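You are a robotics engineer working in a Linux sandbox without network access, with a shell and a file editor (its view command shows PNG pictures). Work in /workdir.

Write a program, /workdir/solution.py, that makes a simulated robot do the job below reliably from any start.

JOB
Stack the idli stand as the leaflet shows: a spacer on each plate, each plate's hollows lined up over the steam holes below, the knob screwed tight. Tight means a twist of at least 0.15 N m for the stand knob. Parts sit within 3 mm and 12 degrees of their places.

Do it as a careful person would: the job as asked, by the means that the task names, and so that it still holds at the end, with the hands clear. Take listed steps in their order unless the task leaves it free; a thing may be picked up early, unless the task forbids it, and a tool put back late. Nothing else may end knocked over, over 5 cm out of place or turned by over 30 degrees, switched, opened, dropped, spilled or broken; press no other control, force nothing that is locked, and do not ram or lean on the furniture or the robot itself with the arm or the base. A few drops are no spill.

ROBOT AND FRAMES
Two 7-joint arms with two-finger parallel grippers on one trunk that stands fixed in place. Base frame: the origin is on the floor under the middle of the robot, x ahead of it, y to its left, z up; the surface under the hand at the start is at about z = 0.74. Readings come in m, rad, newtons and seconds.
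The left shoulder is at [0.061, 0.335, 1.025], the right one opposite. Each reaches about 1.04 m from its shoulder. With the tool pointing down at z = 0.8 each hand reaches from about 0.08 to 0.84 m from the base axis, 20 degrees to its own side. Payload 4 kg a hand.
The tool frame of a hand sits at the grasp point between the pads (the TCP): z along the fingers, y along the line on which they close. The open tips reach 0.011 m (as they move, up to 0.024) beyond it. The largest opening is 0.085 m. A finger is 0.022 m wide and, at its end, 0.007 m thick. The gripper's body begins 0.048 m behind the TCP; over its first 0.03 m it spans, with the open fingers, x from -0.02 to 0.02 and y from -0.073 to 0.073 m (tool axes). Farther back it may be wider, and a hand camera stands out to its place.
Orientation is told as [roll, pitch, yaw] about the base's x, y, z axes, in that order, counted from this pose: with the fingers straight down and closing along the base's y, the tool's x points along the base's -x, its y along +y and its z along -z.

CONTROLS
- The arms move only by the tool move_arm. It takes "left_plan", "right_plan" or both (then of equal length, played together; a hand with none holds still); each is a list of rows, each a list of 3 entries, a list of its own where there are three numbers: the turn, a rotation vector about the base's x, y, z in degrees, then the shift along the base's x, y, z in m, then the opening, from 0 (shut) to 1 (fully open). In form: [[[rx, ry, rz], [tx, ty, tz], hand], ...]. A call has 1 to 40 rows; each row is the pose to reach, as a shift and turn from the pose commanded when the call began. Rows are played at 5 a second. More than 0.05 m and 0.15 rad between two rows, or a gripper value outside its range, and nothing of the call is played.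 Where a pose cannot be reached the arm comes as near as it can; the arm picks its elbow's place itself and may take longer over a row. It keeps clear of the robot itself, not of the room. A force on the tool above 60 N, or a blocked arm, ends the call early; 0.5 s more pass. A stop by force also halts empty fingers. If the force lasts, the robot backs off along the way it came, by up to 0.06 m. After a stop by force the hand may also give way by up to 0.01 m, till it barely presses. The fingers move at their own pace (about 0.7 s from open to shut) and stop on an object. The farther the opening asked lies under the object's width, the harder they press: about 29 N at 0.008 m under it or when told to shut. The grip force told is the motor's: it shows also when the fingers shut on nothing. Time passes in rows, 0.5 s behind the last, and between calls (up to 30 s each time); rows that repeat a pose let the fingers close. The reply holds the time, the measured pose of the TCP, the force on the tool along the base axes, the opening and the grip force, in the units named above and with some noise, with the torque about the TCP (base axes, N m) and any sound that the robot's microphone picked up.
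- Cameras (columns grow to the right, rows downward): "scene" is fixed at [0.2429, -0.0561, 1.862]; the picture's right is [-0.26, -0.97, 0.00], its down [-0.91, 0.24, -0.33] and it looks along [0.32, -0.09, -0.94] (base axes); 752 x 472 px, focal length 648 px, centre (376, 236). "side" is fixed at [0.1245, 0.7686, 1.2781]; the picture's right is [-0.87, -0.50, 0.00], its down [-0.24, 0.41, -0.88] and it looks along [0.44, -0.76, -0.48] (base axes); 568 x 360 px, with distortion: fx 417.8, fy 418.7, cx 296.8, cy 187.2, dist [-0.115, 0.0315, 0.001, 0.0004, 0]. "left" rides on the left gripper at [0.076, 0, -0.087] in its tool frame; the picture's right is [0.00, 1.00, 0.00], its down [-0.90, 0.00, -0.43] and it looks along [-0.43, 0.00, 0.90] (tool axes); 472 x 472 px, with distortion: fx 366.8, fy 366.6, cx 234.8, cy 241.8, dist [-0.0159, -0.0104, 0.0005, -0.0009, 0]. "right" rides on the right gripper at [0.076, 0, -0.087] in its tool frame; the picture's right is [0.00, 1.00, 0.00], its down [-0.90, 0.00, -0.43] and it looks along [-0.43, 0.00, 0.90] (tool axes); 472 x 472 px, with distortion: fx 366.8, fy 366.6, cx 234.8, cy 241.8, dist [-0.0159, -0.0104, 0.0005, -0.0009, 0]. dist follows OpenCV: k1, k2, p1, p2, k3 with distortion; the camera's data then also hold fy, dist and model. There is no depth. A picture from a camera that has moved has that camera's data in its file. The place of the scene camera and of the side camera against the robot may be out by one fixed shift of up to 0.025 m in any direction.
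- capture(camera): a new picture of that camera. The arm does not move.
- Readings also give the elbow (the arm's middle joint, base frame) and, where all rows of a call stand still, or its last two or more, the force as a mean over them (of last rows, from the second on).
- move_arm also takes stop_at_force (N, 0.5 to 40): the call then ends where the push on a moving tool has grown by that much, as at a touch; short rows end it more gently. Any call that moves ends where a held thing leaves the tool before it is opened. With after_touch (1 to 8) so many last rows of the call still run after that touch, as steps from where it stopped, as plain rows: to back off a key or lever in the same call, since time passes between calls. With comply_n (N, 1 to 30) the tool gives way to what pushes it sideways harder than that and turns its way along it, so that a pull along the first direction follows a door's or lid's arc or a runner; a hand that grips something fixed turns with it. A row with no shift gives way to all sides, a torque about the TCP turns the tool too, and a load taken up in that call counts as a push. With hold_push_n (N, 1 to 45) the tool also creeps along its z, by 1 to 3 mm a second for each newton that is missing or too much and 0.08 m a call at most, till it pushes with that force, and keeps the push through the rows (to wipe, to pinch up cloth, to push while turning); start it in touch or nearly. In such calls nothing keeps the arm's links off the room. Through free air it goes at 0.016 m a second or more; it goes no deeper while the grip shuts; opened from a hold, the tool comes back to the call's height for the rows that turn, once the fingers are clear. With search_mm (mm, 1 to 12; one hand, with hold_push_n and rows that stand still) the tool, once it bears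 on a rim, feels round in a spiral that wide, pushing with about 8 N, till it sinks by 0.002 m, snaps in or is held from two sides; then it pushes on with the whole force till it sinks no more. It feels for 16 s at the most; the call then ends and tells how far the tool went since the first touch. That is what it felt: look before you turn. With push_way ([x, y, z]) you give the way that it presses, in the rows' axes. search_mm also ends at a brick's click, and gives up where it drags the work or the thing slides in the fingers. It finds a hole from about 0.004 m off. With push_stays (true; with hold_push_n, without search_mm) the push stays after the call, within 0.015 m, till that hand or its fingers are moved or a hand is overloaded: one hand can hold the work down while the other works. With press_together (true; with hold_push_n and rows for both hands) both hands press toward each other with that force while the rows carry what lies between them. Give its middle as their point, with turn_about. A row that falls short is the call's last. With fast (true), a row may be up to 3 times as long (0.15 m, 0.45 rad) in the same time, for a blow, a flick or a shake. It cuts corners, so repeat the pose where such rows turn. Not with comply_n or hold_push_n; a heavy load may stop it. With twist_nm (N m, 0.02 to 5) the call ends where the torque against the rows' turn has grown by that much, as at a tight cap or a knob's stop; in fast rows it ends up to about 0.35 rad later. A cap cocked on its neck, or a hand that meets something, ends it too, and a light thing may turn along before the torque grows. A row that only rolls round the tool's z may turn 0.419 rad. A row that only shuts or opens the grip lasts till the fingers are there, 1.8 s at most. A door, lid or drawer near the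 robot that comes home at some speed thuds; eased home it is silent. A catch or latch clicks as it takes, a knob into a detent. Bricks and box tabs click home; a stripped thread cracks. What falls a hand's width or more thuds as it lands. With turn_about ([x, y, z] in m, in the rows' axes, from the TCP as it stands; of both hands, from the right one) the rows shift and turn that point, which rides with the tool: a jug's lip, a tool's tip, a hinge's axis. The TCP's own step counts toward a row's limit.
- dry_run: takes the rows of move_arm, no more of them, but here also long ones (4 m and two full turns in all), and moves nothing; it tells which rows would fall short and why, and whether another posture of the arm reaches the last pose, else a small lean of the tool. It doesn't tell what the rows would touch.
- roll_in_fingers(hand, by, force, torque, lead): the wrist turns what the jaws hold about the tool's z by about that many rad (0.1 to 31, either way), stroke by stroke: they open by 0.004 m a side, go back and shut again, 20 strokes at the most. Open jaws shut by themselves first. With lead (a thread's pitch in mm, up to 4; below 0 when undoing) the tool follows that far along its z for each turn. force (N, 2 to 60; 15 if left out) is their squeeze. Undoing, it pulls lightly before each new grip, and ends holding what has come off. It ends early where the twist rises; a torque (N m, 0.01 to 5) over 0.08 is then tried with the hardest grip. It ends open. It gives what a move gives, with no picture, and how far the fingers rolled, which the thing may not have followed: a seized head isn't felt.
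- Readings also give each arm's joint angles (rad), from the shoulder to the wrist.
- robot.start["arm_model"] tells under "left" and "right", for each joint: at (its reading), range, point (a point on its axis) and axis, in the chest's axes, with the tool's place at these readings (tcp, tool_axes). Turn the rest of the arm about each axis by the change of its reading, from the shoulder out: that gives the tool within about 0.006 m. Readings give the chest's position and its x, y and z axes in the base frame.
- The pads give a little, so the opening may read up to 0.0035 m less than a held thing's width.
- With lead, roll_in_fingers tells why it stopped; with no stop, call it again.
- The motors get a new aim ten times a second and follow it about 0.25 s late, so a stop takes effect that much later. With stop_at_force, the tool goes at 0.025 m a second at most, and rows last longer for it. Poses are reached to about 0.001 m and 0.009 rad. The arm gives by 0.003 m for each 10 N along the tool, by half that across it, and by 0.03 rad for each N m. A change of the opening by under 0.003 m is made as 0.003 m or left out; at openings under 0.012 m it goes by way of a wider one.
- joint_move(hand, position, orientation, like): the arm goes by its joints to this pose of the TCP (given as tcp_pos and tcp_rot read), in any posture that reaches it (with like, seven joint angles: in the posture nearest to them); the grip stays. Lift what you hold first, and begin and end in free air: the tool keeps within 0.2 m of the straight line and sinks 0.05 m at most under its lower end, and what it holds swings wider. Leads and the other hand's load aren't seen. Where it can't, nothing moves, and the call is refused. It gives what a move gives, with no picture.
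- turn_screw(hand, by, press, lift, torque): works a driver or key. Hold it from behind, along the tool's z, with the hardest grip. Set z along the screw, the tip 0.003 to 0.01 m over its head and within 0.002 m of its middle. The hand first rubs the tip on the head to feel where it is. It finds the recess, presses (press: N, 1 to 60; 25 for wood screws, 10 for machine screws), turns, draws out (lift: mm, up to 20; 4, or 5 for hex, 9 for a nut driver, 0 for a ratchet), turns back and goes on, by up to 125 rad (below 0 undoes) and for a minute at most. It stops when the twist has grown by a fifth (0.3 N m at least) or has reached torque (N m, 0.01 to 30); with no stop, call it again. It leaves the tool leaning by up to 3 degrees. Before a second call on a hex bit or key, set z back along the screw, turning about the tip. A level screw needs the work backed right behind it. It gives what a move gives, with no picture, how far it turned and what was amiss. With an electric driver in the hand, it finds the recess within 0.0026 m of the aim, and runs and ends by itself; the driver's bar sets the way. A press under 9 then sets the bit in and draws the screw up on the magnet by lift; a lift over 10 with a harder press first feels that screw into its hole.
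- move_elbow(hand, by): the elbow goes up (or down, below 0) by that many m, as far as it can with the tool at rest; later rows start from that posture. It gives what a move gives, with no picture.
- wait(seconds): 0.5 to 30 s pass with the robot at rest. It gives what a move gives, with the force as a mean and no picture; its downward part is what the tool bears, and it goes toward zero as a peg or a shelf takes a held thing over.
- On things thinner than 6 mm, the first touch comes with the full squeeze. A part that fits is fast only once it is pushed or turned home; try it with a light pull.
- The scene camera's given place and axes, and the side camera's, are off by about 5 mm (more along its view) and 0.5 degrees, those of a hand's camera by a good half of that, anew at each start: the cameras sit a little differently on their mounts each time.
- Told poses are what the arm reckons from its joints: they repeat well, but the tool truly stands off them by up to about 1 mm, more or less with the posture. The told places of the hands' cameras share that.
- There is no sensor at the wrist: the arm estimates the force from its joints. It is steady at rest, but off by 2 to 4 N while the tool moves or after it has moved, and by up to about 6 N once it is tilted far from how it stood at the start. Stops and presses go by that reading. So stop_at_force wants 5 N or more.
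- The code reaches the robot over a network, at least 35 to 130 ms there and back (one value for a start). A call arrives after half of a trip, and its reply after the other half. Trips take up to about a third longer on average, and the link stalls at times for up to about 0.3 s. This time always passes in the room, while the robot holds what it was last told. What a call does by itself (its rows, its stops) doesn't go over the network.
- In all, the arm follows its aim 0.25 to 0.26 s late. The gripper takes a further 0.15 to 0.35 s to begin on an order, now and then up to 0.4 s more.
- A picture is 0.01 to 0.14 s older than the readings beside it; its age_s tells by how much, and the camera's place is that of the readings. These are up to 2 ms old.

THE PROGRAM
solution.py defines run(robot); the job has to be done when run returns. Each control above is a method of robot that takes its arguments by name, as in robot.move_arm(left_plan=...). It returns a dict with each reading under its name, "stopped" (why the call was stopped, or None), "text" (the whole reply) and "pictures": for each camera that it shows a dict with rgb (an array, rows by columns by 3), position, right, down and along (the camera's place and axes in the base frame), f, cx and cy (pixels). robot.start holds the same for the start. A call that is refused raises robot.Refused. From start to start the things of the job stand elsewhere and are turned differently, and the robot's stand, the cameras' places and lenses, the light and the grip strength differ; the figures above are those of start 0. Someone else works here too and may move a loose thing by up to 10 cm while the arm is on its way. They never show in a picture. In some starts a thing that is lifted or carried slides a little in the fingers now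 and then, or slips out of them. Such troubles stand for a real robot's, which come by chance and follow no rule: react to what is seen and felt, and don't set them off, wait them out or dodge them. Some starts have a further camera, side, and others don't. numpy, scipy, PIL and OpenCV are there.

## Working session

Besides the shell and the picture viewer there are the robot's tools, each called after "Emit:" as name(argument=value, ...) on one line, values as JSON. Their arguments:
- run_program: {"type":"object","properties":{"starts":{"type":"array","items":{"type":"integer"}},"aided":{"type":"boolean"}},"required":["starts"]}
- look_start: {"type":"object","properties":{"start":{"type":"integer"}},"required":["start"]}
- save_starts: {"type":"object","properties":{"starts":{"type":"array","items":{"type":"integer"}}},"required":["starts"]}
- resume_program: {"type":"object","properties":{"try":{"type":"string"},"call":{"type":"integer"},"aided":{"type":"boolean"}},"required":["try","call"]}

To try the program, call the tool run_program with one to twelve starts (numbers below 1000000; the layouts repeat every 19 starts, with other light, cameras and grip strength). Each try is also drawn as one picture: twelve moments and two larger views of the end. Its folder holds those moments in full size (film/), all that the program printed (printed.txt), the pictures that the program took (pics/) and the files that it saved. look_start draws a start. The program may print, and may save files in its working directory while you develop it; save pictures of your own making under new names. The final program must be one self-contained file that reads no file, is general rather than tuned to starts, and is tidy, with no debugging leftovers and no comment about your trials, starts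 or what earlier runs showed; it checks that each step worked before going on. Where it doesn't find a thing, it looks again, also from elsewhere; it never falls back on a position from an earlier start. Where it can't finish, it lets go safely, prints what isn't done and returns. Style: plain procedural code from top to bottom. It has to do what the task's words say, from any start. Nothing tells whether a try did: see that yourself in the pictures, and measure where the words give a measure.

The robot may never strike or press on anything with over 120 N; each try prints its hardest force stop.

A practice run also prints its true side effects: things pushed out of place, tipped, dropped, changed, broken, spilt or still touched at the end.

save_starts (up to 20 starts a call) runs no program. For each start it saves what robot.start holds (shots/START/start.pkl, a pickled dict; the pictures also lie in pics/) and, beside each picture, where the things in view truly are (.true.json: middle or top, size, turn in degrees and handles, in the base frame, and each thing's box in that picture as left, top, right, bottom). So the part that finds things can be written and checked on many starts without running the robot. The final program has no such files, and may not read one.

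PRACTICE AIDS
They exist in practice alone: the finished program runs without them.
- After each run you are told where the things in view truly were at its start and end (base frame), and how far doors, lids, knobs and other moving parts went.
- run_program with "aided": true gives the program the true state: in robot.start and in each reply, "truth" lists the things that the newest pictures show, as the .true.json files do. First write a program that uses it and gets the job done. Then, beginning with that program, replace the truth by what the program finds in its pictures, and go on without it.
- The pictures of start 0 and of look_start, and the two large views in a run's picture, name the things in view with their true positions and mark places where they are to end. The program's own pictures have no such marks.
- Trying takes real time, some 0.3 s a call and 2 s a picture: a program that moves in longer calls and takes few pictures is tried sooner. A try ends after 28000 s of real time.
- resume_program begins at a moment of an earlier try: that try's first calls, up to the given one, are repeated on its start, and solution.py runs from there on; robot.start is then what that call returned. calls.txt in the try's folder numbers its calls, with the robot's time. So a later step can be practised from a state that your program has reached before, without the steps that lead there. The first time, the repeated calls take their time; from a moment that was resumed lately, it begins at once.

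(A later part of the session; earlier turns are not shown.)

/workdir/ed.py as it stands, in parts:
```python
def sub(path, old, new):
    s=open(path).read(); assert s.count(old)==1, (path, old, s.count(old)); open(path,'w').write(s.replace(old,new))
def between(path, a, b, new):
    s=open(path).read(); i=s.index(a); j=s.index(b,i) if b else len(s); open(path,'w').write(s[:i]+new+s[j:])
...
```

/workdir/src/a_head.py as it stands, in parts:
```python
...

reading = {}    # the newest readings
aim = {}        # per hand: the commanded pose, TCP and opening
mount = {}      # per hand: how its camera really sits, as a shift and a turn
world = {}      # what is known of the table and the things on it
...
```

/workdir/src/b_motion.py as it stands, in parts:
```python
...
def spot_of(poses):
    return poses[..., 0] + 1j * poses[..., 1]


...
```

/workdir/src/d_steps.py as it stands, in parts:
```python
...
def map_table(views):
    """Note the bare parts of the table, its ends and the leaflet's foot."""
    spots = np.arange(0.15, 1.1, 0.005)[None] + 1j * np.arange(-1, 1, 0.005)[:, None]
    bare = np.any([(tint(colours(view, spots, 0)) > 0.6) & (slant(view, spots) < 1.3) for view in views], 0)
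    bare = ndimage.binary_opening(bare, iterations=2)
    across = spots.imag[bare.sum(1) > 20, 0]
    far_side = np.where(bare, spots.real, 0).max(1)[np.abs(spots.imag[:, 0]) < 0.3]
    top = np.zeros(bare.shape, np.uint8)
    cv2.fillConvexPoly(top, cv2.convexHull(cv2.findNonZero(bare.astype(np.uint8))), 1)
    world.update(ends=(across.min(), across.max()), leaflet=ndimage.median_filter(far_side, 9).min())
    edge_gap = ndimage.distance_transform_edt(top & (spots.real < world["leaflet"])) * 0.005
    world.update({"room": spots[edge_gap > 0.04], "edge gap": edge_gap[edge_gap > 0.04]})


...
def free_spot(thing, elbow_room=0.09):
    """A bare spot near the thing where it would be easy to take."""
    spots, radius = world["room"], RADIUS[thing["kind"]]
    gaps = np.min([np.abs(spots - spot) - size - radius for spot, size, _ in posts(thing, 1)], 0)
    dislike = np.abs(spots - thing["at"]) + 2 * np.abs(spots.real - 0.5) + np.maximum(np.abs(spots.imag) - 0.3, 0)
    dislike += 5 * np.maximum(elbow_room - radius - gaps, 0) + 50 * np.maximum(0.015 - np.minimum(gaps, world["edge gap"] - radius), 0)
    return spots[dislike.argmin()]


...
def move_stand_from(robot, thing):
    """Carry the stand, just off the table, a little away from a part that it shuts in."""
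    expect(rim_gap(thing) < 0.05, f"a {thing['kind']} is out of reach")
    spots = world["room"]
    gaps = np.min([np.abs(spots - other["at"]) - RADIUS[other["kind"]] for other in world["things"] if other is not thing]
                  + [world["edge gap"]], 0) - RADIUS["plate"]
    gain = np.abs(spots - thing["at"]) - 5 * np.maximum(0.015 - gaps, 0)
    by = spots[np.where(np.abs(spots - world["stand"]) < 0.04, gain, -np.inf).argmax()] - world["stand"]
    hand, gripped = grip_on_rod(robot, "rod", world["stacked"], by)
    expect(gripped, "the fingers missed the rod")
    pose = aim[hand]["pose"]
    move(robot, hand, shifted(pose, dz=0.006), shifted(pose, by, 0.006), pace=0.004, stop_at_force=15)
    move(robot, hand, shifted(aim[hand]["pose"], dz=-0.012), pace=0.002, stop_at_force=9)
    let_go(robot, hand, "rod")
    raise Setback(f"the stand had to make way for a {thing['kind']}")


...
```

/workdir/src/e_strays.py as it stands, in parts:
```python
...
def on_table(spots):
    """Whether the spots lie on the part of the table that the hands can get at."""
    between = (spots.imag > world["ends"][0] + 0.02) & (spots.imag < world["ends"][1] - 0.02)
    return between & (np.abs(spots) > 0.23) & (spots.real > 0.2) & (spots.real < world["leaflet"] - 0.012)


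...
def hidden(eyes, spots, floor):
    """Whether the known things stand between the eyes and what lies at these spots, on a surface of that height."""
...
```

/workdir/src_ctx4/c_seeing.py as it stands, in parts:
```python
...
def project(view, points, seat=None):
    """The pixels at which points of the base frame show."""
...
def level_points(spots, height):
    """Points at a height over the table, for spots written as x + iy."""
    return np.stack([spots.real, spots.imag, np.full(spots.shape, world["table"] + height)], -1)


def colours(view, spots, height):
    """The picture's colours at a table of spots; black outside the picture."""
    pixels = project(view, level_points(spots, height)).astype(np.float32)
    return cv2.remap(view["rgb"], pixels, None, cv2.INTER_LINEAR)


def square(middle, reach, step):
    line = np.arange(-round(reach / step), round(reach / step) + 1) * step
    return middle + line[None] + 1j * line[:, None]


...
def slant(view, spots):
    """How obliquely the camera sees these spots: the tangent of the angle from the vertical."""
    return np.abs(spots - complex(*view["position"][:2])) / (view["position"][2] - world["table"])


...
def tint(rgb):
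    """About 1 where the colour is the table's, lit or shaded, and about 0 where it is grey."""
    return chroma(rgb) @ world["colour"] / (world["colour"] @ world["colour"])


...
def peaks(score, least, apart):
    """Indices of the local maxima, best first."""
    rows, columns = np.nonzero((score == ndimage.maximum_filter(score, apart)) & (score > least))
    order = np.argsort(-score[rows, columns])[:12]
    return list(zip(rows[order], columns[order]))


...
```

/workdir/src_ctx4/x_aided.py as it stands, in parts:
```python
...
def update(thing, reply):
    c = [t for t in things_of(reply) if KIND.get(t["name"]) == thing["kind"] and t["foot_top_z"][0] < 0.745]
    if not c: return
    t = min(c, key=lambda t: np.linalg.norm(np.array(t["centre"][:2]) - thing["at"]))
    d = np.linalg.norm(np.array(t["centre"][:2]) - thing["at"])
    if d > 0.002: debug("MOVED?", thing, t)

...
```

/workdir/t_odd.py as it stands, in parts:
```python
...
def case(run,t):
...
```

```bash
cd /workdir && cat src/e_strays.py src/f_job.py src/dbg.py src/z_drop.py src/z_cfg.py t_odd.py show.sh build.py
```

```text
# ---------------------------------------------------------------- parts that fell

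def unit(vectors):
    return vectors / np.linalg.norm(vectors, axis=-1, keepdims=True)


def edge_samples(kind):
    """Rows for points on a part's edges: the point and the edge's direction, both as (along the axis, sideways,
    toward the camera), then the way that the end face there looks, and whether the point always shows."""
    rings = [(end, radius, face) for low, high, radius in CYLINDERS[kind] for end, face in ((low, -1), (high, 1))]
    rows = []
    for end, radius, face in rings + [(end, BORE_RADIUS, np.sign(end)) for end in MOUTHS[kind]]:
        count = 8 if radius == BORE_RADIUS else 32 if radius == RADIUS["plate"] else 12
        rows += [[end, radius * way.real, radius * way.imag, 0, -way.imag, way.real, face, way.imag > 0 and count > 8]
                 for way in heading(360 * (np.arange(count) + 0.5) / count)]
    for (low, high, radius), share, side in itertools.product(CYLINDERS[kind], (0.2, 0.5, 0.8), (-1, 1)):
        rows.append([low + share * (high - low), side * radius, 0, 1, 0, 0, 0, True])
    return np.array(rows, np.float32)


def edge_map(view, blur):
    """The edges of the undistorted picture, as complex numbers of twice their angle."""
    lens = np.c_[np.diag([*view["focal"], 1])[:, :2], [*view["centre"], 1]]
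    down, right = np.gradient(np.log(cv2.undistort(view["rgb"], lens, np.array(view["dist"])) + 30), axis=(0, 1))
    edges = ((down - 1j * right) ** 2).mean(-1)
    return ndimage.gaussian_filter(edges / (np.abs(edges) + 0.03 ** 2), blur)


def edge_match(views, maps, samples, lies):
    """How well a part's edges follow the pictures' edges, up to 1.  A lie is the waist's place and the axis."""
    total, count = np.zeros(len(lies)), np.zeros(len(lies))
    for view, edges in zip(views, maps):
        seat = mount[view["hand"]]
        turn = view["axes"] @ Rotation.from_rotvec(seat[3:]).as_matrix()
        waist = (lies[:, :3] - view["position"] - view["axes"] @ seat[:3]) @ turn
        seen = (np.abs(waist[:, :2]).max(1) < 0.6 * waist[:, 2]) & (waist[:, 1] < 0.3 * waist[:, 2])
        waist, axis = np.float32(waist[seen]), np.float32(lies[seen, 3:] @ turn)
        side = unit(np.cross(axis, waist))
        frame = np.stack([axis, side, np.cross(axis, side)], -1)
        x, y, z = (frame @ samples[:, :3].T + waist[..., None]).transpose(1, 0, 2)
        dx, dy, dz = (frame @ samples[:, 3:6].T).transpose(1, 0, 2)
        way = dx - x / z * dz + 1j * (dy - y / z * dz)
        rows = np.clip(y / z * view["focal"][1] + view["centre"][1] + 0.5, 0, edges.shape[0] - 1).astype(int)
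        columns = np.clip(x / z * view["focal"][0] + view["centre"][0] + 0.5, 0, edges.shape[1] - 1).astype(int)
        shown = (samples[:, 7] > 0) | ((axis * waist).sum(1)[:, None] * samples[:, 6] < 0)
        agreement = (edges[rows, columns] * way.conj() ** 2).real / (np.abs(way) + 1e-6)
        total[seen] += (shown * agreement).sum(1) / (shown * np.abs(way)).sum(1)
        count += seen
    return total / np.maximum(count, 4)


def on_table(spots):
    """Whether the spots lie on the part of the table that the hands can get at."""
    between = (spots.imag > world["ends"][0] + 0.02) & (spots.imag < world["ends"][1] - 0.02)
    return between & (np.abs(spots) > 0.23) & (spots.real > 0.2) & (spots.real < world["leaflet"] - 0.012)


def fit_stray(views, kind, near, reach, floor):
    """Search a surface of that height for a part that may lie any way round.  Returns its lie and the match."""
    chance, samples, large = np.random.default_rng(0), edge_samples(kind), kind == "plate"
    size = 3 if large else 1
    known = [(thing["at"], RADIUS[thing["kind"]]) for thing in world["things"]]
    known.append((world["stand"], RADIUS["plate" if world["stacked"] else "base"]))

    def rate(lies, blur):
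        maps = [edge_map(view, blur) for view in views]
        match = np.concatenate([edge_match(views, maps, samples, part) for part in np.array_split(lies, len(lies) // 1000)])
        for spot, radius in known:
            match *= np.abs(spot_of(lies) - spot) > (0.02 if large else 0.013 if floor else max(radius - 0.015, 0.013))
        return match * on_table(spot_of(lies))

    count = 300000
    spots = near + reach * chance.random(count) ** 0.8 * heading(360 * chance.random(count))
    low, high = (0.02, 0.12) if large else (-0.007 if floor else 0.007, WAIST[kind] + 0.002)
    lies = np.c_[level_points(spots, floor + chance.uniform(low, high, count)),
                 unit(chance.normal(size=(count, 3)) + [0, 0, 2 * large])]
    lies = lies[np.argsort(-rate(lies, 2 * size))[:100]]
    for step, blur in zip(np.geomspace(1, 0.12, 14), np.geomspace(2 * size, 0.8, 14)):
        tries = np.repeat(lies[:, None], 30, 1)
        tries[:, 1:] += chance.normal(size=tries[:, 1:].shape) * step * np.repeat([0.0015 * size, 0.25 / size], 3)
        tries[..., 3:] = unit(tries[..., 3:])
        match = rate(tries.reshape(-1, 6), blur).reshape(-1, 30)
        lies = tries[np.arange(len(lies)), match.argmax(1)]
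    lie = lies[match.max(1).argmax()]
    if kind == "plate":
        lie[3:] *= np.sign(lie[5])
    debug("stray", kind, round(floor, 3), lie, round(match.max(), 3), [(t["centre"], t["tilt"]) for t in truths(kind) if np.linalg.norm(t["centre"] - lie[:3]) < 0.04])  # DEBUG
    return lie, match.max()


def hidden(eyes, spots, floor):
    """Whether the known things stand between the eyes and what lies at these spots, on a surface of that height."""
    reach = (spot_of(eyes) - spots) / (eyes[..., 2] - world["table"] - floor - 0.008)
    result = np.zeros(reach.shape, bool)
    for spot, radius, top in posts(None, world["stacked"]):
        rise = np.clip(((spot - spots) / (reach + 1e-9)).real, -0.008, top - floor - 0.008)
        result |= (np.abs(spots + rise * reach - spot) < radius + 0.004) & (top > floor + 0.008)
    return result


def odd_spots(views):
    """Where the table does not look bare although nothing is known to be there, the plainest cases first."""
    spots = square(0.5, 0.7, 0.003)[:, 130:380]
    odd, counted = np.zeros(spots.shape), np.zeros(spots.shape)
    for view in views:
        pixels = project(view, level_points(spots, 0.008)) / view["centre"]
        shown = (np.abs(pixels - [1, 0.62]) < [0.95, 0.58]).all(-1) & (slant(view, spots) < 1.5) & ~hidden(view["position"], spots, 0)
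        odd += shown * np.clip(1.6 - 1.6 * tint(colours(view, spots, 0.008)), 0, 1)
        counted += shown
    share = ndimage.uniform_filter(odd / (counted + 1), 4)
    found = [(spots[peak], share[peak]) for peak in peaks(share * on_table(spots), 0.15, 11)]
    debug("odd", [(np.round(s, 3), round(v, 2)) for s, v in found])  # DEBUG
    return [spot for spot, _ in found]


def look_around(robot, spot, height, distance):
    """Pictures of a point from five directions that differ as much as the arm allows."""
    hand = "left" if spot.imag > 0 else "right"
    poses = sight_poses(hand, spot, height, (distance, distance + 0.06), (-25, -10, 5, 20))
    sights = frame_of(poses)[1] @ SIGHT
    farther, sameness = np.repeat([0, 1], len(poses) // 2), np.zeros(len(poses))
    views = []
    for _ in range(5):
        travel_to_best(robot, hand, poses, farther + 15 * sameness)
        views.append(look(robot, hand))
        sameness = np.maximum(sameness, sights @ views[-1]["axes"][:, 2])
    rest(robot, hand)
    return views


def find_stray(robot, views, kind):
    """Look closely at the places where the part may be.  Returns its lie and the height of what it lies on, or None."""
    lost_at = world["lost at"] or world["stand"]
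    lie, match = fit_stray(views, kind, lost_at, 0.35 if kind == "plate" else 0.7, 0)
    if kind == "plate":
        places = [(spot_of(lie), 0.04, 0), (lost_at, 0.15, 0)]
    else:
        places = [(thing["at"], 0.085, DECK) for thing in world["things"] if thing["kind"] == "plate"]
        places += [(world["stand"], 0.085, top_deck(world["stacked"]))] * (world["stacked"] > 0)
        places.sort(key=lambda place: abs(place[0] - lost_at))
        places.insert(0 if match > 0.44 else 1, (spot_of(lie), 0.02, 0))
    best, best_match = None, LIKENESS[kind] - 0.07
    for spot, reach, floor in places:
        distance = 0.3 + reach if kind == "plate" else 0.24
        lie, match = fit_stray(look_around(robot, spot, floor + WAIST[kind], distance), kind, spot, reach, floor)
        if match > best_match:
            best, best_match = (lie, floor), match
        if match > LIKENESS[kind]:
            break
    return best


def righting_route(picks, places):
    """The poses in the air between taking a part and setting it down the other way up."""
    leans = np.clip(places[..., 4:], -15, 15)
    return [aloft(picks), *(np.concatenate([aloft(poses)[..., :4], leans], -1) for poses in (picks, places)), aloft(places)]


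def plan_righting(kind, lie, width, dipping, goal):
    """How to take a part as it lies and set it down at the goal as upright as the hand can turn it:
    (hand, pick pose, place pose), or None.  What stays lying is put down crosswise, where the wrist leans best."""
    azimuth = np.angle(spot_of(lie[3:]), deg=True)
    best, best_cost = None, np.inf
    for hand, up in itertools.product(SIDE, [lie[3:], -lie[3:]] if kind == "spacer" else [lie[3:]]):
        picks = np.array([[0, 0, 0, yaw + azimuth % 15, lean] for yaw in yaws_of(hand) for lean in range(-50, 41, 10)])
        tcps, axes = frame_of(picks)
        picks[:, :3] = lie[:3] - axes[..., 2] * (0.0155 if width > 0.04 else 0.0195) - tcps
        picks[:, 2] = np.maximum(picks[:, 2], world["table"] + 0.002)
        skew = np.abs(axes[..., 1] @ up).clip(0, 1)
        tilt = np.degrees(np.arctan2((spot_of(up) / heading(picks[:, 3])).real, up[2]))
        leans = np.clip(picks[:, 4] + tilt * (skew < 0.5), -55, 45)
        remaining = np.where(skew < 0.5, np.abs(picks[:, 4] + tilt - leans), 90)
        dislike = 2 * skew + 8 * skew * np.sqrt(1 - skew ** 2) + remaining / 20 + 3 * (remaining > TIPPING[kind])
        dislike += np.abs(leans) / 10 if kind == "plate" else np.abs(picks[:, 4]) / (15 if dipping else 35)
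        dislike[clearance(picks, width, dipping=dipping) < 0.003] = np.inf
        easiest = np.argsort(route_costs(hand, picks) + dislike)[:20].repeat(7)
        picks, dislike = picks[easiest], dislike[easiest]
        turns = np.tile(np.arange(-90, 91, 30), 20)
        places = grip_poses(kind, goal, 0, picks[:, 3] + turns, 0)
        places[:, 4] = leans[easiest]
        dislike += 3 * (remaining[easiest] > TIPPING[kind]) * np.abs(heading(azimuth + turns).real)
        dislike[clearance(places, width) < 0.005] = np.inf
        costs = route_costs(hand, picks, *righting_route(picks, places), places) + dislike
        if costs.min() < best_cost:
            best, best_cost = (hand, picks[costs.argmin()], places[costs.argmin()]), costs.min()
    debug("righting", round(best_cost, 2), best)  # DEBUG
    return best


def right_stray(robot, kind, lie, floor):
    """Take a part as it lies and stand it on a bare spot of the table."""
    thing, width = {"kind": kind, "at": spot_of(lie)}, GRIP_WIDTH[kind]
    if kind == "knob" and floor and lie[5] < -0.5:
        low, high, neck_radius = CYLINDERS["knob"][1]
        lie, width = np.r_[lie[:3] + lie[3:] * (low + high) / 2, lie[3:]], 2 * neck_radius
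    opening = width + (0.011 if floor else PLAY)
    plan = plan_righting(kind, lie, opening, floor > 0, free_spot(thing, 0.16))
    if not plan:
        move_stand_from(robot, thing)
    hand, pick, place = plan
    travel(robot, hand, shifted(pick, dz=0.03), width=opening)
    if not move(robot, hand, pick, pace=0.003, stop_at_force=6):
        move(robot, hand, shifted(aim[hand]["pose"], dz=0.001))
    debug("down", (measured_pose(hand) - pick)[:3] * 1000)  # DEBUG
    set_fingers(robot, hand, width - SQUEEZE)
    debug("gripped", reading[hand + "_width"], in_hand(hand, kind))  # DEBUG
    expect(reading[hand + "_width"] > width - 0.005, f"the fingers missed the {kind}")
    world.update({"lost at": thing["at"], "tried": []})
    lifted = shifted(pick, dz=0.02)
    if kind == "plate" and abs(thing["at"] - world["stand"]) > 0.02:
        lifted = shifted(lifted, 0.025 * heading(np.angle(thing["at"] - world["stand"], deg=True)))
    move(robot, hand, lifted, pace=0.008)
    move(robot, hand, *righting_route(lifted, place), shifted(place, dz=0.025))
    put_down(robot, hand, thing, place)
    world["lost at"] = thing["at"]


def recover(robot, views, kind):
    """Deal with a part that is neither counted on the stand nor standing ready on the table.
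    Returns whether it was found."""
    expect(kind != "stand", "the stand is not to be seen")
    lost_over_rod = world["lost at"] and abs(world["lost at"] - world["stand"]) < 0.03
    if kind != "plate" and kind == ORDER[world["stacked"]] and lost_over_rod:
        hand, on_rod = grip_on_rod(robot, kind, world["stacked"])
        debug("probe", on_rod, reading[hand + "_width"])  # DEBUG
        let_go(robot, hand, kind)
        if on_rod:
            world["stacked"] += 1
            return True
        rest(robot, hand)
    stray = find_stray(robot, views, kind)
    if stray:
        right_stray(robot, kind, *stray)
    return bool(stray)

# ---------------------------------------------------------------- the job

def free_hands(robot):
    """Put back what a hand holds, and bring both hands home."""
    if world["held"]:
        hand, thing, pick = world["held"]
        if holds(hand, thing["kind"]):
            put_down(robot, hand, thing, pick)
        else:
            world.update({"held": None, "lost at": spot_of(measured_pose(hand))})
    for hand in sorted(SIDE, key=lambda hand: abs(aim[hand]["pose"][1])):
        set_fingers(robot, hand, min(reading[hand + "_width"] + PLAY, FULL_OPENING))
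        go_home(robot, hand)


def work(robot):
    """Look over the table and go on with the job from there.  Returns whether it is finished."""
    views, missing = survey(robot)
    if not world["calibrated"]:
        calibrate_cameras(robot)
        missing = take_stock(views)
        map_table(views)
    for hand in SIDE:
        rest(robot, hand)
    if missing:
        if recover(robot, views, missing[0]):
            return False
        # After a second vain search the work goes on: the part may lie under one of the loose plates.
        world["vain searches"] += 1
        expect(world["vain searches"] > 1, f"a {missing[0]} is nowhere to be seen")
    while world["stacked"] < len(ORDER):
        add_part(robot, ORDER[world["stacked"]])
    tighten_knob(robot)
    return True


def run(robot):
    note(robot.start)
    world.update({"table": 0.74, "calibrated": False, "stacked": 0, "wanted yaws": np.zeros(len(ORDER)), "turned": 0,
                  "held": None, "lost at": None, "tried": [], "vain searches": 0})
    for hand in SIDE:
        mount[hand] = np.zeros(6)
        aim[hand] = {"pose": np.zeros(5), "width": FULL_OPENING}
        take_aim(hand)
    attempts = []
    while attempts.count(world["stacked"]) < ATTEMPTS + 2:
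        attempts.append(world["stacked"])
        try:
            free_hands(robot)
            if attempts.count(world["stacked"]) <= ATTEMPTS and work(robot):
                print(f"Done: the stand is stacked and the knob tightened with {np.mean(world['twists'][-3:]):.2f} N m.")
                return
        except (Setback, robot.Refused) as setback:
            print(f"Setback: {setback}.")
            dump_truth(robot)  # DEBUG
    print("Not done:", ", ".join(ORDER[world["stacked"]:] + ["tightening the knob"]))
import pickle, time, traceback  # DEBUG
np.set_printoptions(precision=4, suppress=True, linewidth=200, legacy="1.25")  # DEBUG
VERBOSE = False  # DEBUG
LOG = []  # DEBUG
KIND = {'idli plate': 'plate', 'plate spacer': 'spacer', 'stand knob': 'knob', 'idli stand base': 'base'}  # DEBUG
def debug(*a): print("[%.0f]" % reading.get("clock", 0), *a)  # DEBUG
def extra_lines(r): return [l for l in r["text"].split("\n") if not l.startswith(("left_", "right_", "chest", "clock", "left joints", "right joints"))]  # DEBUG
def record(hand, picture): LOG.append(dict(tag=" ".join(f.name for f in traceback.extract_stack()[-3:-2]), hand=hand, pic={**{k: v for k, v in picture.items() if k != "rgb"}, "png": cv2.imencode(".png", picture["rgb"])[1]}, truth=reading.get("truth"), stacked=world.get("stacked"), mount=dict(mount), table=world.get("table"), colour=world.get("colour"), stand=world.get("stand"), reading={k: v for k, v in reading.items() if k not in ("text", "truth")}))  # DEBUG
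def truths(kind=None): t = reading.get("truth") or []; t = t["things"] if isinstance(t, dict) else t; return [x for x in t if x["name"] in KIND and kind in (None, KIND[x["name"]])]  # DEBUG
def true_error(kind, at): return min([np.round((at - complex(*t["centre"][:2])) * 1000, 1) for t in truths(kind)], key=abs, default=None)  # DEBUG
def in_hand(hand, kind): p = measured_pose(hand); t = min(truths(kind), key=lambda t: np.linalg.norm(t["centre"] - p[:3]), default=None); return t and (np.round((complex(*t["centre"][:2]) - complex(*p[:2])) / heading(p[3]) * 1000, 1), round((t["centre"][2] - p[2]) * 1000, 1), "tilt", t["tilt"], "yaw", round((t["yaw"] - p[3]) % 360))  # DEBUG
def dump_truth(robot):  # DEBUG
    if reading.get("truth") is not None:  # DEBUG
        note(robot.capture(camera="scene")); debug("TRUTH", [(KIND[t["name"]], t["centre"], t["yaw"], t["tilt"]) for t in truths()])  # DEBUG
def knob_state(robot, hand):  # DEBUG
    if reading.get("truth") is not None:  # DEBUG
        note(robot.capture(camera=hand)); k, b = truths("knob"), truths("base"); debug("knob", world["turned"], k and (k[0]["centre"], k[0]["yaw"]), b and (b[0]["centre"][:2], b[0]["yaw"]), "rel", k and b and (k[0]["yaw"] - b[0]["yaw"]) % 360, [t["yaw"] for t in sorted(truths("plate"), key=lambda t: t["centre"][2])])  # DEBUG
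SPY = False  # DEBUG
def drop_test(*a): pass  # DEBUG
import random
PLAN = {}
def drop_test(robot, hand, kind, over, place):
    if "rnd" not in PLAN:
        PLAN["rnd"] = rnd = random.Random(int(robot.start["left_tcp_pos"][0] * 1e4) + SEED)
        PLAN["levels"] = LEVELS(rnd)
        debug("DROP PLAN", PLAN["levels"])
    if world["stacked"] not in PLAN["levels"]: return
    PLAN["levels"].remove(world["stacked"])
    share = SHARE(PLAN["rnd"], kind)
    steps, last = [], aim[hand]["pose"]
    for pose in np.array([aloft(last), aloft(over), over], float):
        turn = np.radians(np.hypot(*(pose - last)[3:]))
        rows = int(np.ceil(max((np.linalg.norm((pose - last)[:3]) + 0.03 * turn) / 0.045, turn / 0.135, 1)))
        speed = np.r_[0.5, np.ones(rows - 1), 0.5]
        steps += list(last + (pose - last) * (np.cumsum(speed) / speed.sum())[:, None]); last = pose
    n = len(steps); steps = np.array(steps + [last] * 8)
    k0 = int(np.clip(round(share * n) - 1, 0, n + 2))
    tcps, axes = frame_of(steps[:k0 + 3])
    turns = Rotation.from_matrix(axes @ aim[hand]["axes"].T).as_rotvec(degrees=True)
    plan = [[t.tolist(), s.tolist(), (aim[hand]["width"] + (0.03 if k >= k0 else 0)) / FULL_OPENING] for k, (t, s) in enumerate(zip(turns, tcps - aim[hand]["tcp"]))]
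    note(robot.move_arm(**{hand + "_plan": plan})); aim[hand]["width"] += 0.03
    take_aim(hand); note(robot.wait(seconds=2))
    debug("DROPPED", kind, k0, n, measured_pose(hand))
    raise Setback("forced drop")
SEED = 2
def LEVELS(rnd): return [rnd.choice([1, 3, 5, 7]), 8]
def SHARE(rnd, kind): return rnd.uniform(0.0, 0.25) if rnd.random() < 0.5 else rnd.uniform(0.45, 1.2)
import pickle, sys, numpy as np, time
src=''.join(open('src/'+f).read() for f in ['a_head.py','dbg.py','b_motion.py','c_seeing.py','d_steps.py','e_strays.py','f_job.py'])
exec(src)
def case(run,t):
    L=pickle.load(open(f'runs/{run}/log.pkl','rb'))
    es=[e for e in L if e['reading']['clock']<=t and e['tag']=='scan'][-24:]
    e=es[-1]; reading.update(e['reading']); mount.update(e['mount'])
    world.update({'table':e['table'],'stand':e['stand'],'stacked':e['stacked'],'colour':e['colour'],'tried':[],'lost at':None,'wanted yaws':np.zeros(9),'top yaw':0})
    views=[]
    for e in es:
        e['pic']['rgb']=cv2.imdecode(e['pic']['png'],1); views.append(view_of(e['hand'],e['pic']))
    global debug
    d=debug; debug=lambda *a:0
    missing=take_stock(views); map_table(views); debug=d
    T={tuple(x['centre']):x for e in es for x in (e['truth']['things'] if isinstance(e['truth'],dict) else e['truth'])}
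    print(run,t,missing,world['leaflet'],world['ends'],[(KIND[x['name']],x['centre'],x['tilt']) for x in T.values() if x['name'] in KIND and x['tilt']>5])
    t0=time.time(); odd_spots(views); print(round(time.time()-t0,1))
    return views
if __name__=='__main__':
  for run,t in (('024_start11',1115),('024_start14',855),('024_start17',468),('024_start15',907),('024_start9',592),('024_start9',1217),('023_start9',567),('023_start2',301),('023_start1',809),('023_start5',530)):
    case(run,t)
#!/bin/bash
for r in "$@"; do echo "=== $r"; grep -v "TRUTH\|\] see \|low leg\|\] watch\|\] stand \|\] free \|\] step \|\] table \|calibrated\|\] knob \|\] picked\|\] plan \|seat True\|yaw off\|peck 0j 1[23]" runs/$r/printed.txt | sed 's/array//g; s/  */ /g; s/\] stock \([0-9]\) \(([^)]*)\).*/] stock \1 \2/' | cut -c1-${W:-200} | head -${N:-45}; done
import sys,re
s=''.join(open('src/'+f).read() for f in ['a_head.py','dbg.py','b_motion.py','c_seeing.py','d_steps.py','e_strays.py','f_job.py','z_dbg.py'])
if 'final' in sys.argv:
    s='\n'.join(l for l in s.split('\n') if not l.endswith('# DEBUG')); s=re.sub(r'\n{4,}','\n\n\n',s)
open('solution.py','w').write(s); compile(s,'solution.py','exec')
```

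```bash
cd /workdir && cp -r src src_ctx5 && cat > t_odd2.py <<'EOF'
from t_odd import *
import t_odd
views=t_odd.case('024_start11',1115)
g=t_odd.__dict__
spots = square(0.5, 0.7, 0.003)[:, 130:380]
odd, counted = np.zeros(spots.shape), np.zeros(spots.shape)
ims=[]
for view in views:
    pixels = project(view, level_points(spots, 0.008)) / view["centre"]
    shown = (np.abs(pixels - [1, 0.62]) < [0.95, 0.58]).all(-1) & (slant(view, spots) < 1.5) & ~hidden(view["position"], spots, 0)
    c=colours(view, spots, 0.008)
    odd += shown * np.clip(1.6 - 1.6 * tint(c), 0, 1)
    counted += shown
    ims.append(c*shown[...,None])
share = ndimage.uniform_filter(odd / (counted + 1), 4)
im=np.hstack([np.dstack([share*255]*3), np.dstack([counted*15]*3)]+ims[:4])
im2=np.hstack(ims[4:10])
cv2.imwrite('v/odd.png',np.vstack([im,im2])[...,::-1].astype(np.uint8))
EOF
python t_odd2.py
```

```text
024_start11 1115 ['spacer'] 0.8250000000000006 (-0.6899999999999997, 0.6800000000000015) [('spacer', [0.589, 0.143, 0.749], 90)]
[1112] odd [((0.341+0.003j), 0.92), ((0.35+0.162j), 0.92), ((0.308+0.003j), 0.91), ((0.287+0.162j), 0.9), ((0.353+0.075j), 0.9), ((0.35+0.324j), 0.89), ((0.338-0.081j), 0.89), ((0.353-0.126j), 0.89), ((0.245-0.021j), 0.89), ((0.338-0.333j), 0.88), ((0.245+0.156j), 0.87), ((0.332-0.177j), 0.87)]
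0.7
```

View /workdir/v/odd.png

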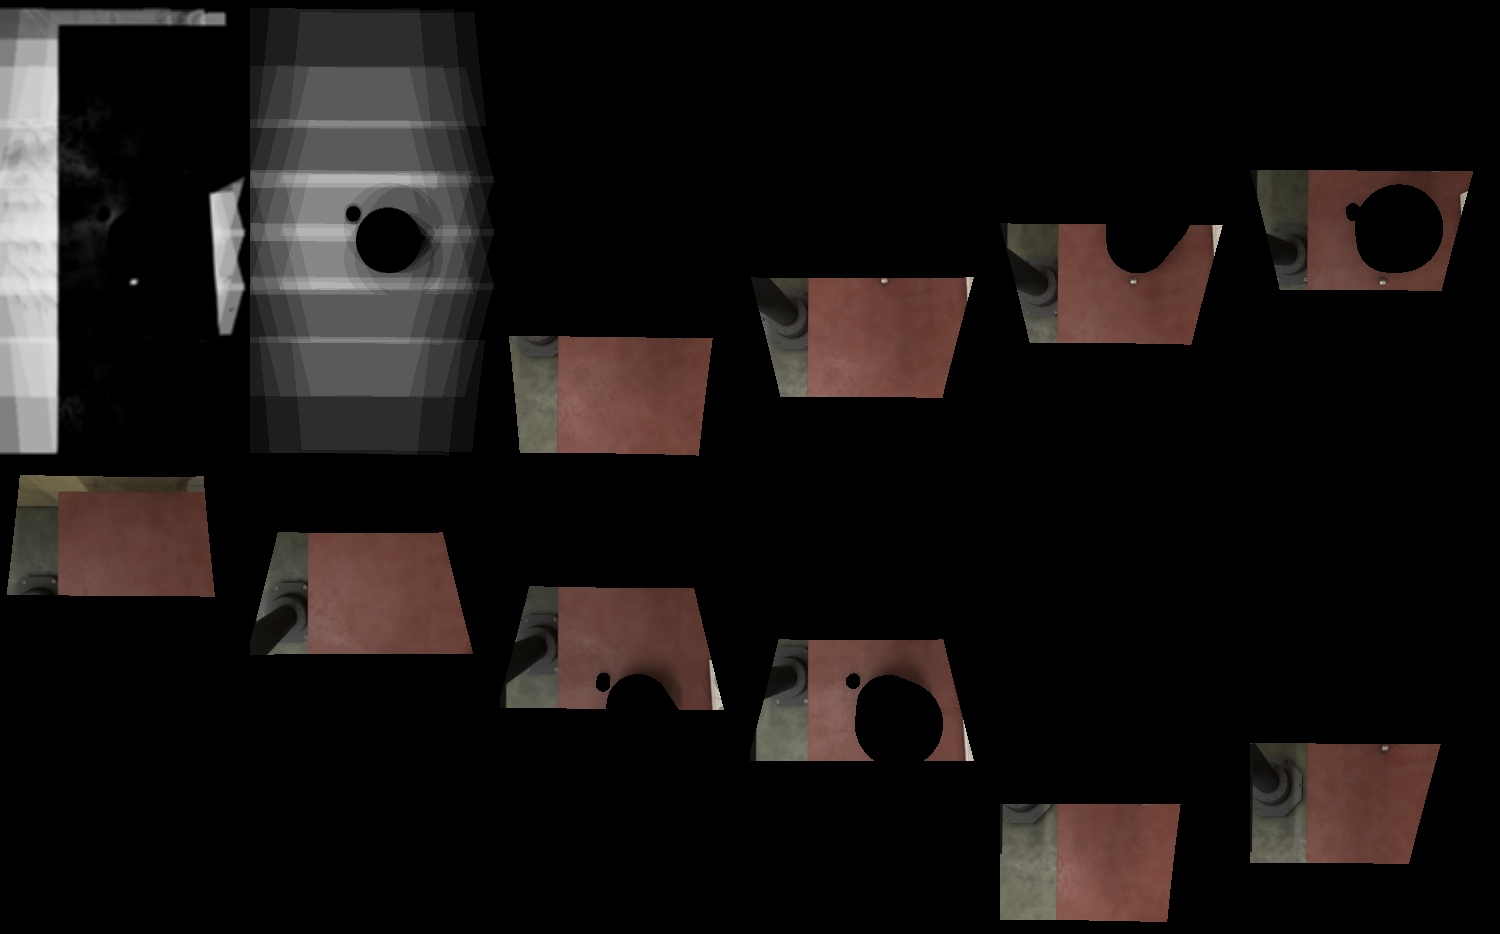

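```bash
cd /workdir && cat ed.py && python - <<'EOF'
from ed import *
sub(D, '''    spots = np.arange(0.15, 1.1, 0.005)[None] + 1j * np.arange(-1, 1, 0.005)[:, None]
    bare = np.any([(tint(colours(view, spots, 0)) > 0.6) & (slant(view, spots) < 1.3) for view in views], 0)
    bare = ndimage.binary_opening(bare, iterations=2)
    across = spots.imag[bare.sum(1) > 20, 0]
    far_side = np.where(bare, spots.real, 0).max(1)[np.abs(spots.imag[:, 0]) < 0.3]
''','''    bare = np.any([(tint(colours(view, GRID, 0)) > 0.6) & (slant(view, GRID) < 1.3) for view in views], 0)
    bare = ndimage.binary_opening(bare, iterations=2)
    across = GRID.imag[bare.sum(1) > 20, 0]
    far_side = np.where(bare, GRID.real, 0).max(1)[np.abs(GRID.imag[:, 0]) < 0.3]
''')
sub(D, '''    edge_gap = ndimage.distance_transform_edt(top & (spots.real < world["leaflet"])) * 0.005
    world.update({"room": spots[edge_gap > 0.04], "edge gap": edge_gap[edge_gap > 0.04]})
''','''    world["edge gaps"] = ndimage.distance_transform_edt(top & (GRID.real < world["leaflet"])) * GRID_STEP
    world["room"] = GRID[world["edge gaps"] > 0.04]


def edge_gap(spots):
    """How far the spots lie inside the free part of the table."""
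    cells = (spots - GRID[0, 0]) / GRID_STEP
    return ndimage.map_coordinates(world["edge gaps"], [cells.imag, cells.real], order=1)
''')
sub(D, 'world["edge gap"] - radius', 'edge_gap(spots) - radius')
sub(D, '[world["edge gap"]]', '[edge_gap(spots)]')
sub(A, '''
reading = {}''','''GRID_STEP = 0.005       # of the spots by which the table is mapped
GRID = np.arange(0.15, 1.1, GRID_STEP)[None] + 1j * np.arange(-1, 1, GRID_STEP)[:, None]

reading = {}''')
between(E, 'def on_table(spots):', 'def fit_stray', '')
sub(E, 'return match * on_table(spot_of(lies))', 'return match * (edge_gap(spot_of(lies)) > 0.008)')
sub(E, 'peaks(share * on_table(spots), 0.15, 11)', 'peaks(share * (edge_gap(spots) > 0.025), 0.15, 11)')
EOF
grep -n "def fit_stray" -B4 src/e_strays.py; python t_odd.py
```

```text
def sub(path, old, new):
    s=open(path).read(); assert s.count(old)==1, (path, old, s.count(old)); open(path,'w').write(s.replace(old,new))
def between(path, a, b, new):
    s=open(path).read(); i=s.index(a); j=s.index(b,i) if b else len(s); open(path,'w').write(s[:i]+new+s[j:])
A,B,C,D,E,F=['src/'+f for f in ('a_head.py','b_motion.py','c_seeing.py','d_steps.py','e_strays.py','f_job.py')]
48-        count += seen
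49-    return total / np.maximum(count, 4)
50-
51-
52:def fit_stray(views, kind, near, reach, floor):
024_start11 1115 ['spacer'] 0.8250000000000006 (-0.6899999999999997, 0.6800000000000015) [('spacer', [0.589, 0.143, 0.749], 90)]
[1112] odd [((0.341+0.003j), 0.92), ((0.35+0.162j), 0.92), ((0.308+0.003j), 0.91), ((0.287+0.162j), 0.9), ((0.353+0.075j), 0.9), ((0.35+0.324j), 0.89), ((0.338-0.081j), 0.89), ((0.353-0.126j), 0.89), ((0.245-0.021j), 0.89), ((0.338-0.333j), 0.88), ((0.332-0.177j), 0.87), ((0.344-0.369j), 0.86)]
0.7
024_start14 855 ['knob'] 0.7550000000000006 (-0.6899999999999997, 0.6350000000000016) [('knob', [0.451, -0.023, 0.754], 66)]
[852] odd [((0.296+0.159j), 0.9), ((0.293+0.159j), 0.9), ((0.305-0.006j), 0.9), ((0.302-0.006j), 0.9), ((0.299-0.006j), 0.9), ((0.296-0.006j), 0.9), ((0.296-0.156j), 0.88), ((0.305+0.087j), 0.88), ((0.305-0.045j), 0.88), ((0.302+0.114j), 0.88), ((0.305-0.12j), 0.87), ((0.305-0.117j), 0.87)]
0.6
024_start17 468 ['spacer'] 0.7250000000000005 (-0.6799999999999997, 0.6800000000000015) [('spacer', [0.434, 0.054, 0.749], 90)]
[465] odd [((0.299+0.003j), 0.91), ((0.302+0.162j), 0.9), ((0.251-0.006j), 0.89), ((0.251-0.009j), 0.89), ((0.251-0.015j), 0.89), ((0.251+0j), 0.89), ((0.251-0.012j), 0.89), ((0.251-0.003j), 0.89), ((0.305-0.156j), 0.88), ((0.305+0.111j), 0.87), ((0.245+0.168j), 0.86), ((0.29+0.327j), 0.86)]
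0.8
024_start15 907 ['knob'] 0.7450000000000006 (-0.6799999999999997, 0.6800000000000015) [('knob', [0.498, -0.241, 0.754], 66)]
[904] odd [((0.254+0.006j), 0.89), ((0.257+0.006j), 0.89), ((0.719+0.159j), 0.87), ((0.242+0.162j), 0.87), ((0.254+0.075j), 0.84), ((0.248-0.321j), 0.83), ((0.257+0.336j), 0.83), ((0.239+0.102j), 0.82), ((0.254-0.138j), 0.81), ((0.227-0.15j), 0.81), ((0.23-0.084j), 0.8), ((0.257-0.387j), 0.8)]
0.6
024_start9 592 ['spacer'] 0.8650000000000007 (-0.6849999999999997, 0.6850000000000014) []
[589] odd [((0.359+0j), 0.92), ((0.356+0j), 0.92), ((0.338+0j), 0.92), ((0.392+0.159j), 0.92), ((0.395+0.159j), 0.92), ((0.398+0.159j), 0.92), ((0.395+0j), 0.92), ((0.392+0j), 0.92), ((0.389+0j), 0.92), ((0.398+0j), 0.92), ((0.377+0.159j), 0.92), ((0.38+0.159j), 0.92)]
0.8
024_start9 1217 [] 0.8650000000000007 (-0.6849999999999997, 0.6850000000000014) [('knob', [0.538, 0.038, 0.756], 180)]
[1215] odd [((0.401-0.162j), 0.92), ((0.359+0.003j), 0.92), ((0.359+0.006j), 0.92), ((0.359+0j), 0.92), ((0.401+0.006j), 0.92), ((0.395+0j), 0.92), ((0.401+0j), 0.92), ((0.404+0.003j), 0.92), ((0.404+0j), 0.92), ((0.404+0.006j), 0.92), ((0.395+0.006j), 0.92), ((0.395+0.003j), 0.92)]
0.7
023_start9 567 ['spacer'] 0.8650000000000007 (-0.6849999999999997, 0.6850000000000014) [('spacer', [0.552, -0.067, 0.749], 90)]
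[564] odd [((0.371+0.003j), 0.92), ((0.368+0.003j), 0.92), ((0.374+0.003j), 0.92), ((0.377+0.003j), 0.92), ((0.365+0.003j), 0.92), ((0.362+0.003j), 0.92), ((0.377+0.006j), 0.92), ((0.338+0.003j), 0.92), ((0.404+0.003j), 0.92), ((0.377+0.165j), 0.92), ((0.404+0.006j), 0.92), ((0.341+0.003j), 0.92)]
0.7
023_start2 301 ['spacer'] 0.8900000000000007 (-0.6849999999999997, 0.6200000000000014) [('spacer', [0.536, -0.19, 0.749], 90)]
[298] odd [((0.356+0.006j), 0.92), ((0.38+0.168j), 0.92), ((0.398+0.006j), 0.92), ((0.377+0.162j), 0.92), ((0.404+0.006j), 0.92), ((0.383-0.156j), 0.92), ((0.404+0.168j), 0.92), ((0.299+0.162j), 0.91), ((0.299+0.168j), 0.91), ((0.302+0.162j), 0.91), ((0.302+0.168j), 0.91), ((0.332-0.138j), 0.91)]
1.0
023_start1 809 ['spacer'] 0.7650000000000006 (-0.6799999999999997, 0.6550000000000016) [('spacer', [0.499, 0.056, 0.749], 90)]
[806] odd [((0.302+0.003j), 0.91), ((0.302-0.003j), 0.91), ((0.302+0j), 0.91), ((0.299+0.159j), 0.91), ((0.302-0.144j), 0.9), ((0.257-0.015j), 0.89), ((0.257-0.009j), 0.89), ((0.257-0.012j), 0.89), ((0.257+0.003j), 0.89), ((0.257-0.003j), 0.89), ((0.257+0j), 0.89), ((0.257-0.006j), 0.89)]
0.7
023_start5 530 ['spacer'] 0.8700000000000007 (-0.6849999999999997, 0.6700000000000015) [('spacer', [0.886, -0.081, 0.009], 90)]
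[527] odd [((0.335+0.33j), 0.88), ((0.308+0.108j), 0.88), ((0.368+0.114j), 0.86), ((0.335+0.093j), 0.86), ((0.404-0.336j), 0.86), ((0.389-0.234j), 0.86), ((0.395-0.234j), 0.86), ((0.392-0.234j), 0.86), ((0.395-0.231j), 0.86), ((0.374-0.381j), 0.86), ((0.338-0.342j), 0.86), ((0.371-0.381j), 0.86)]
0.7
```

```bash
cd /workdir && cat > t_odd2.py <<'EOF'
from t_odd import *
import t_odd
ims=[]
for run,t in (('024_start11',1115),('024_start14',855),('024_start9',592),('023_start2',301)):
    views=t_odd.case(run,t)
    bare = np.any([(tint(colours(view, GRID, 0)) > 0.6) & (slant(view, GRID) < 1.3) for view in views], 0)
    bare = ndimage.binary_opening(bare, iterations=2)
    ims+= [bare*255, np.clip(world['edge gaps']*2000,0,255)]
cv2.imwrite('v/odd.png',np.hstack(ims).astype(np.uint8))
EOF
python t_odd2.py >/dev/null; grep -n "edge_gap" src/*.py
```

```text
src/d_steps.py:56:def edge_gap(spots):
src/d_steps.py:224:    dislike += 5 * np.maximum(elbow_room - radius - gaps, 0) + 50 * np.maximum(0.015 - np.minimum(gaps, edge_gap(spots) - radius), 0)
src/d_steps.py:316:                  + [edge_gap(spots)], 0) - RADIUS["plate"]
src/e_strays.py:64:        return match * (edge_gap(spot_of(lies)) > 0.008)
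src/e_strays.py:105:    found = [(spots[peak], share[peak]) for peak in peaks(share * (edge_gap(spots) > 0.025), 0.15, 11)]
```

View /workdir/v/odd.png

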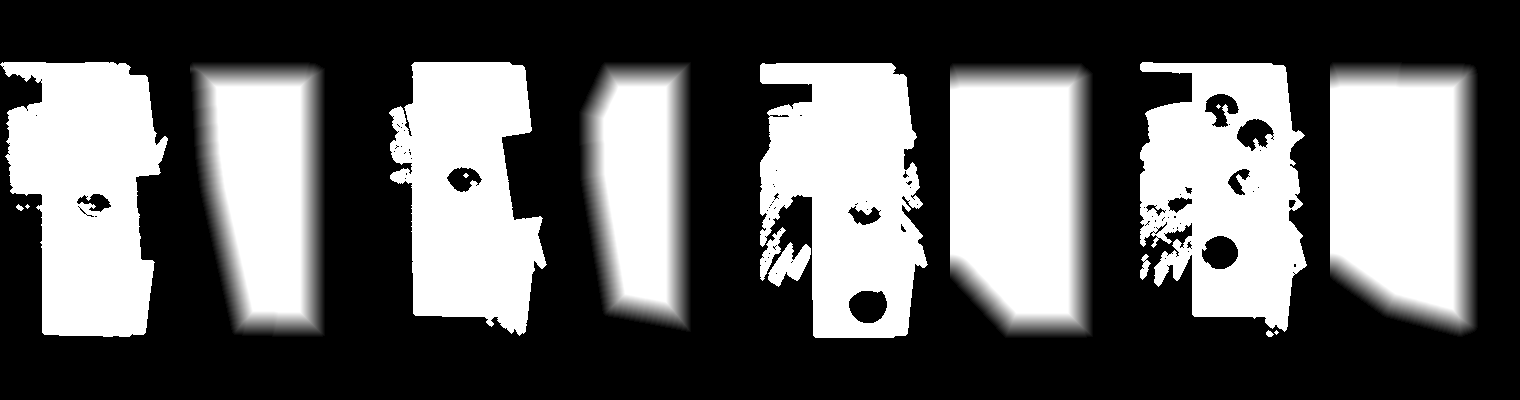

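```bash
cd /workdir && cat > t_odd2.py <<'EOF'
from t_odd import *
import t_odd
ims=[];pics=[]
for run,t in (('024_start11',1115),('024_start14',855),('024_start9',592),('023_start2',301)):
    views=t_odd.case(run,t)
    yes=np.zeros(GRID.shape); n=np.zeros(GRID.shape)
    for view in views:
        pixels = project(view, level_points(GRID, 0)) / view["centre"]
        shown = (np.abs(pixels - [1, 0.62]) < [0.95, 0.58]).all(-1) & (slant(view, GRID) < 1.5)
        n+=shown; yes+=shown*(tint(colours(view, GRID, 0)) > 0.6)
    ims+= [yes/(n+1e-9)*255, (yes>0.6*n)*255]
    pics.append(cv2.resize(views[-3]['rgb'],(380,380)))
cv2.imwrite('v/odd.png',np.vstack([np.dstack([np.hstack(ims)]*3),np.hstack(pics)[...,::-1]]).astype(np.uint8))
EOF
python t_odd2.py >/dev/null
```

```text
(no output)
```

View /workdir/v/odd.png

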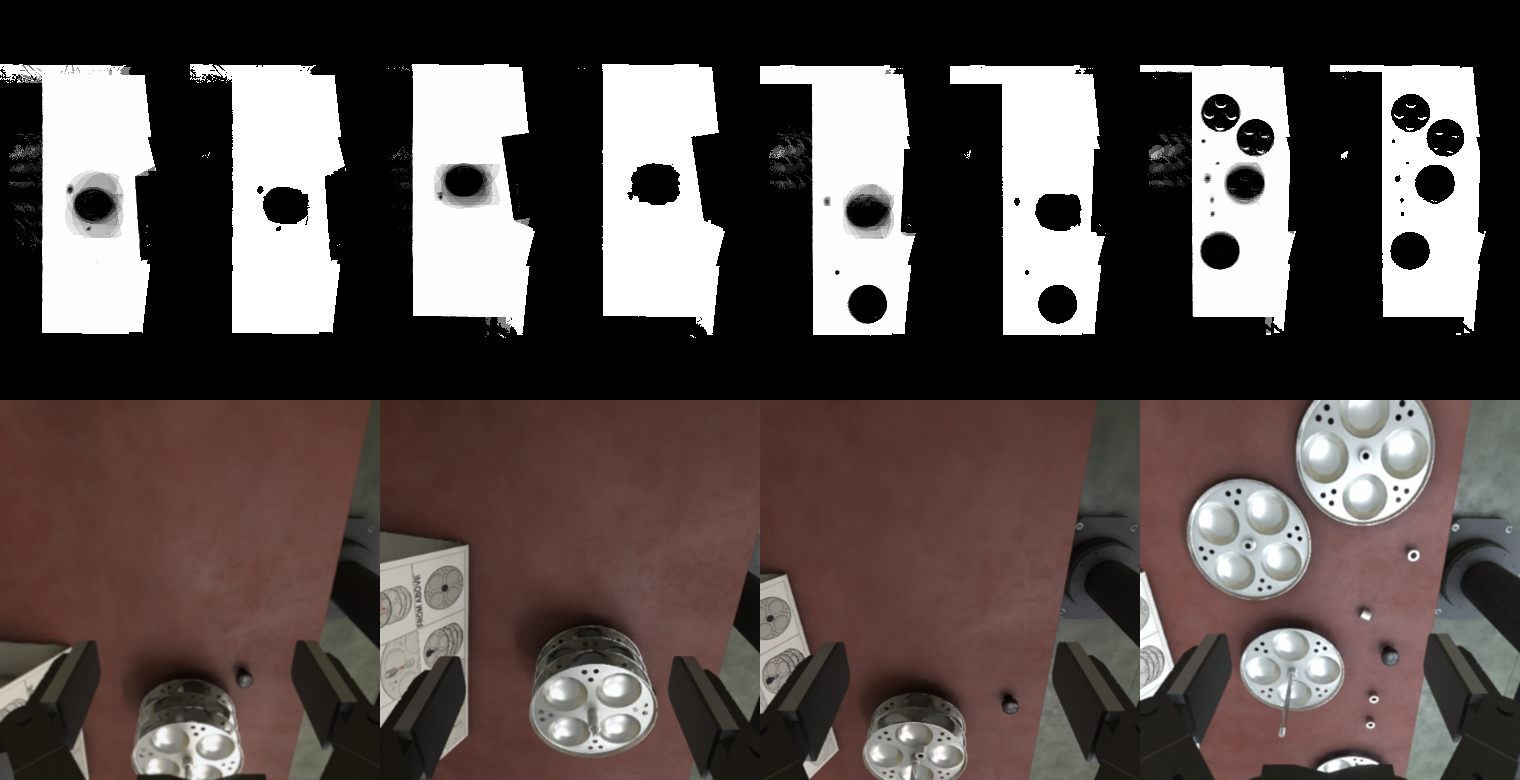

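```bash
cd /workdir && cat > t_odd2.py <<'EOF'
from t_odd import *
import t_odd
pics=[]
for run,t in (('024_start11',1115),('024_start9',592),('023_start2',301)):
    views=t_odd.case(run,t)
    pics.append([cv2.resize(views[k]['rgb'],(300,300)) for k in (4,0)])
a=np.vstack([np.hstack([p[0] for p in pics]),np.hstack([p[1] for p in pics])])[...,::-1]
s=cv2.imread('start0/pics/000_side.png'); s=cv2.resize(s,(947,600))
cv2.imwrite('v/odd.png',np.hstack([a,s]).astype(np.uint8))
EOF
python t_odd2.py >/dev/null
```

```text
(no output)
```

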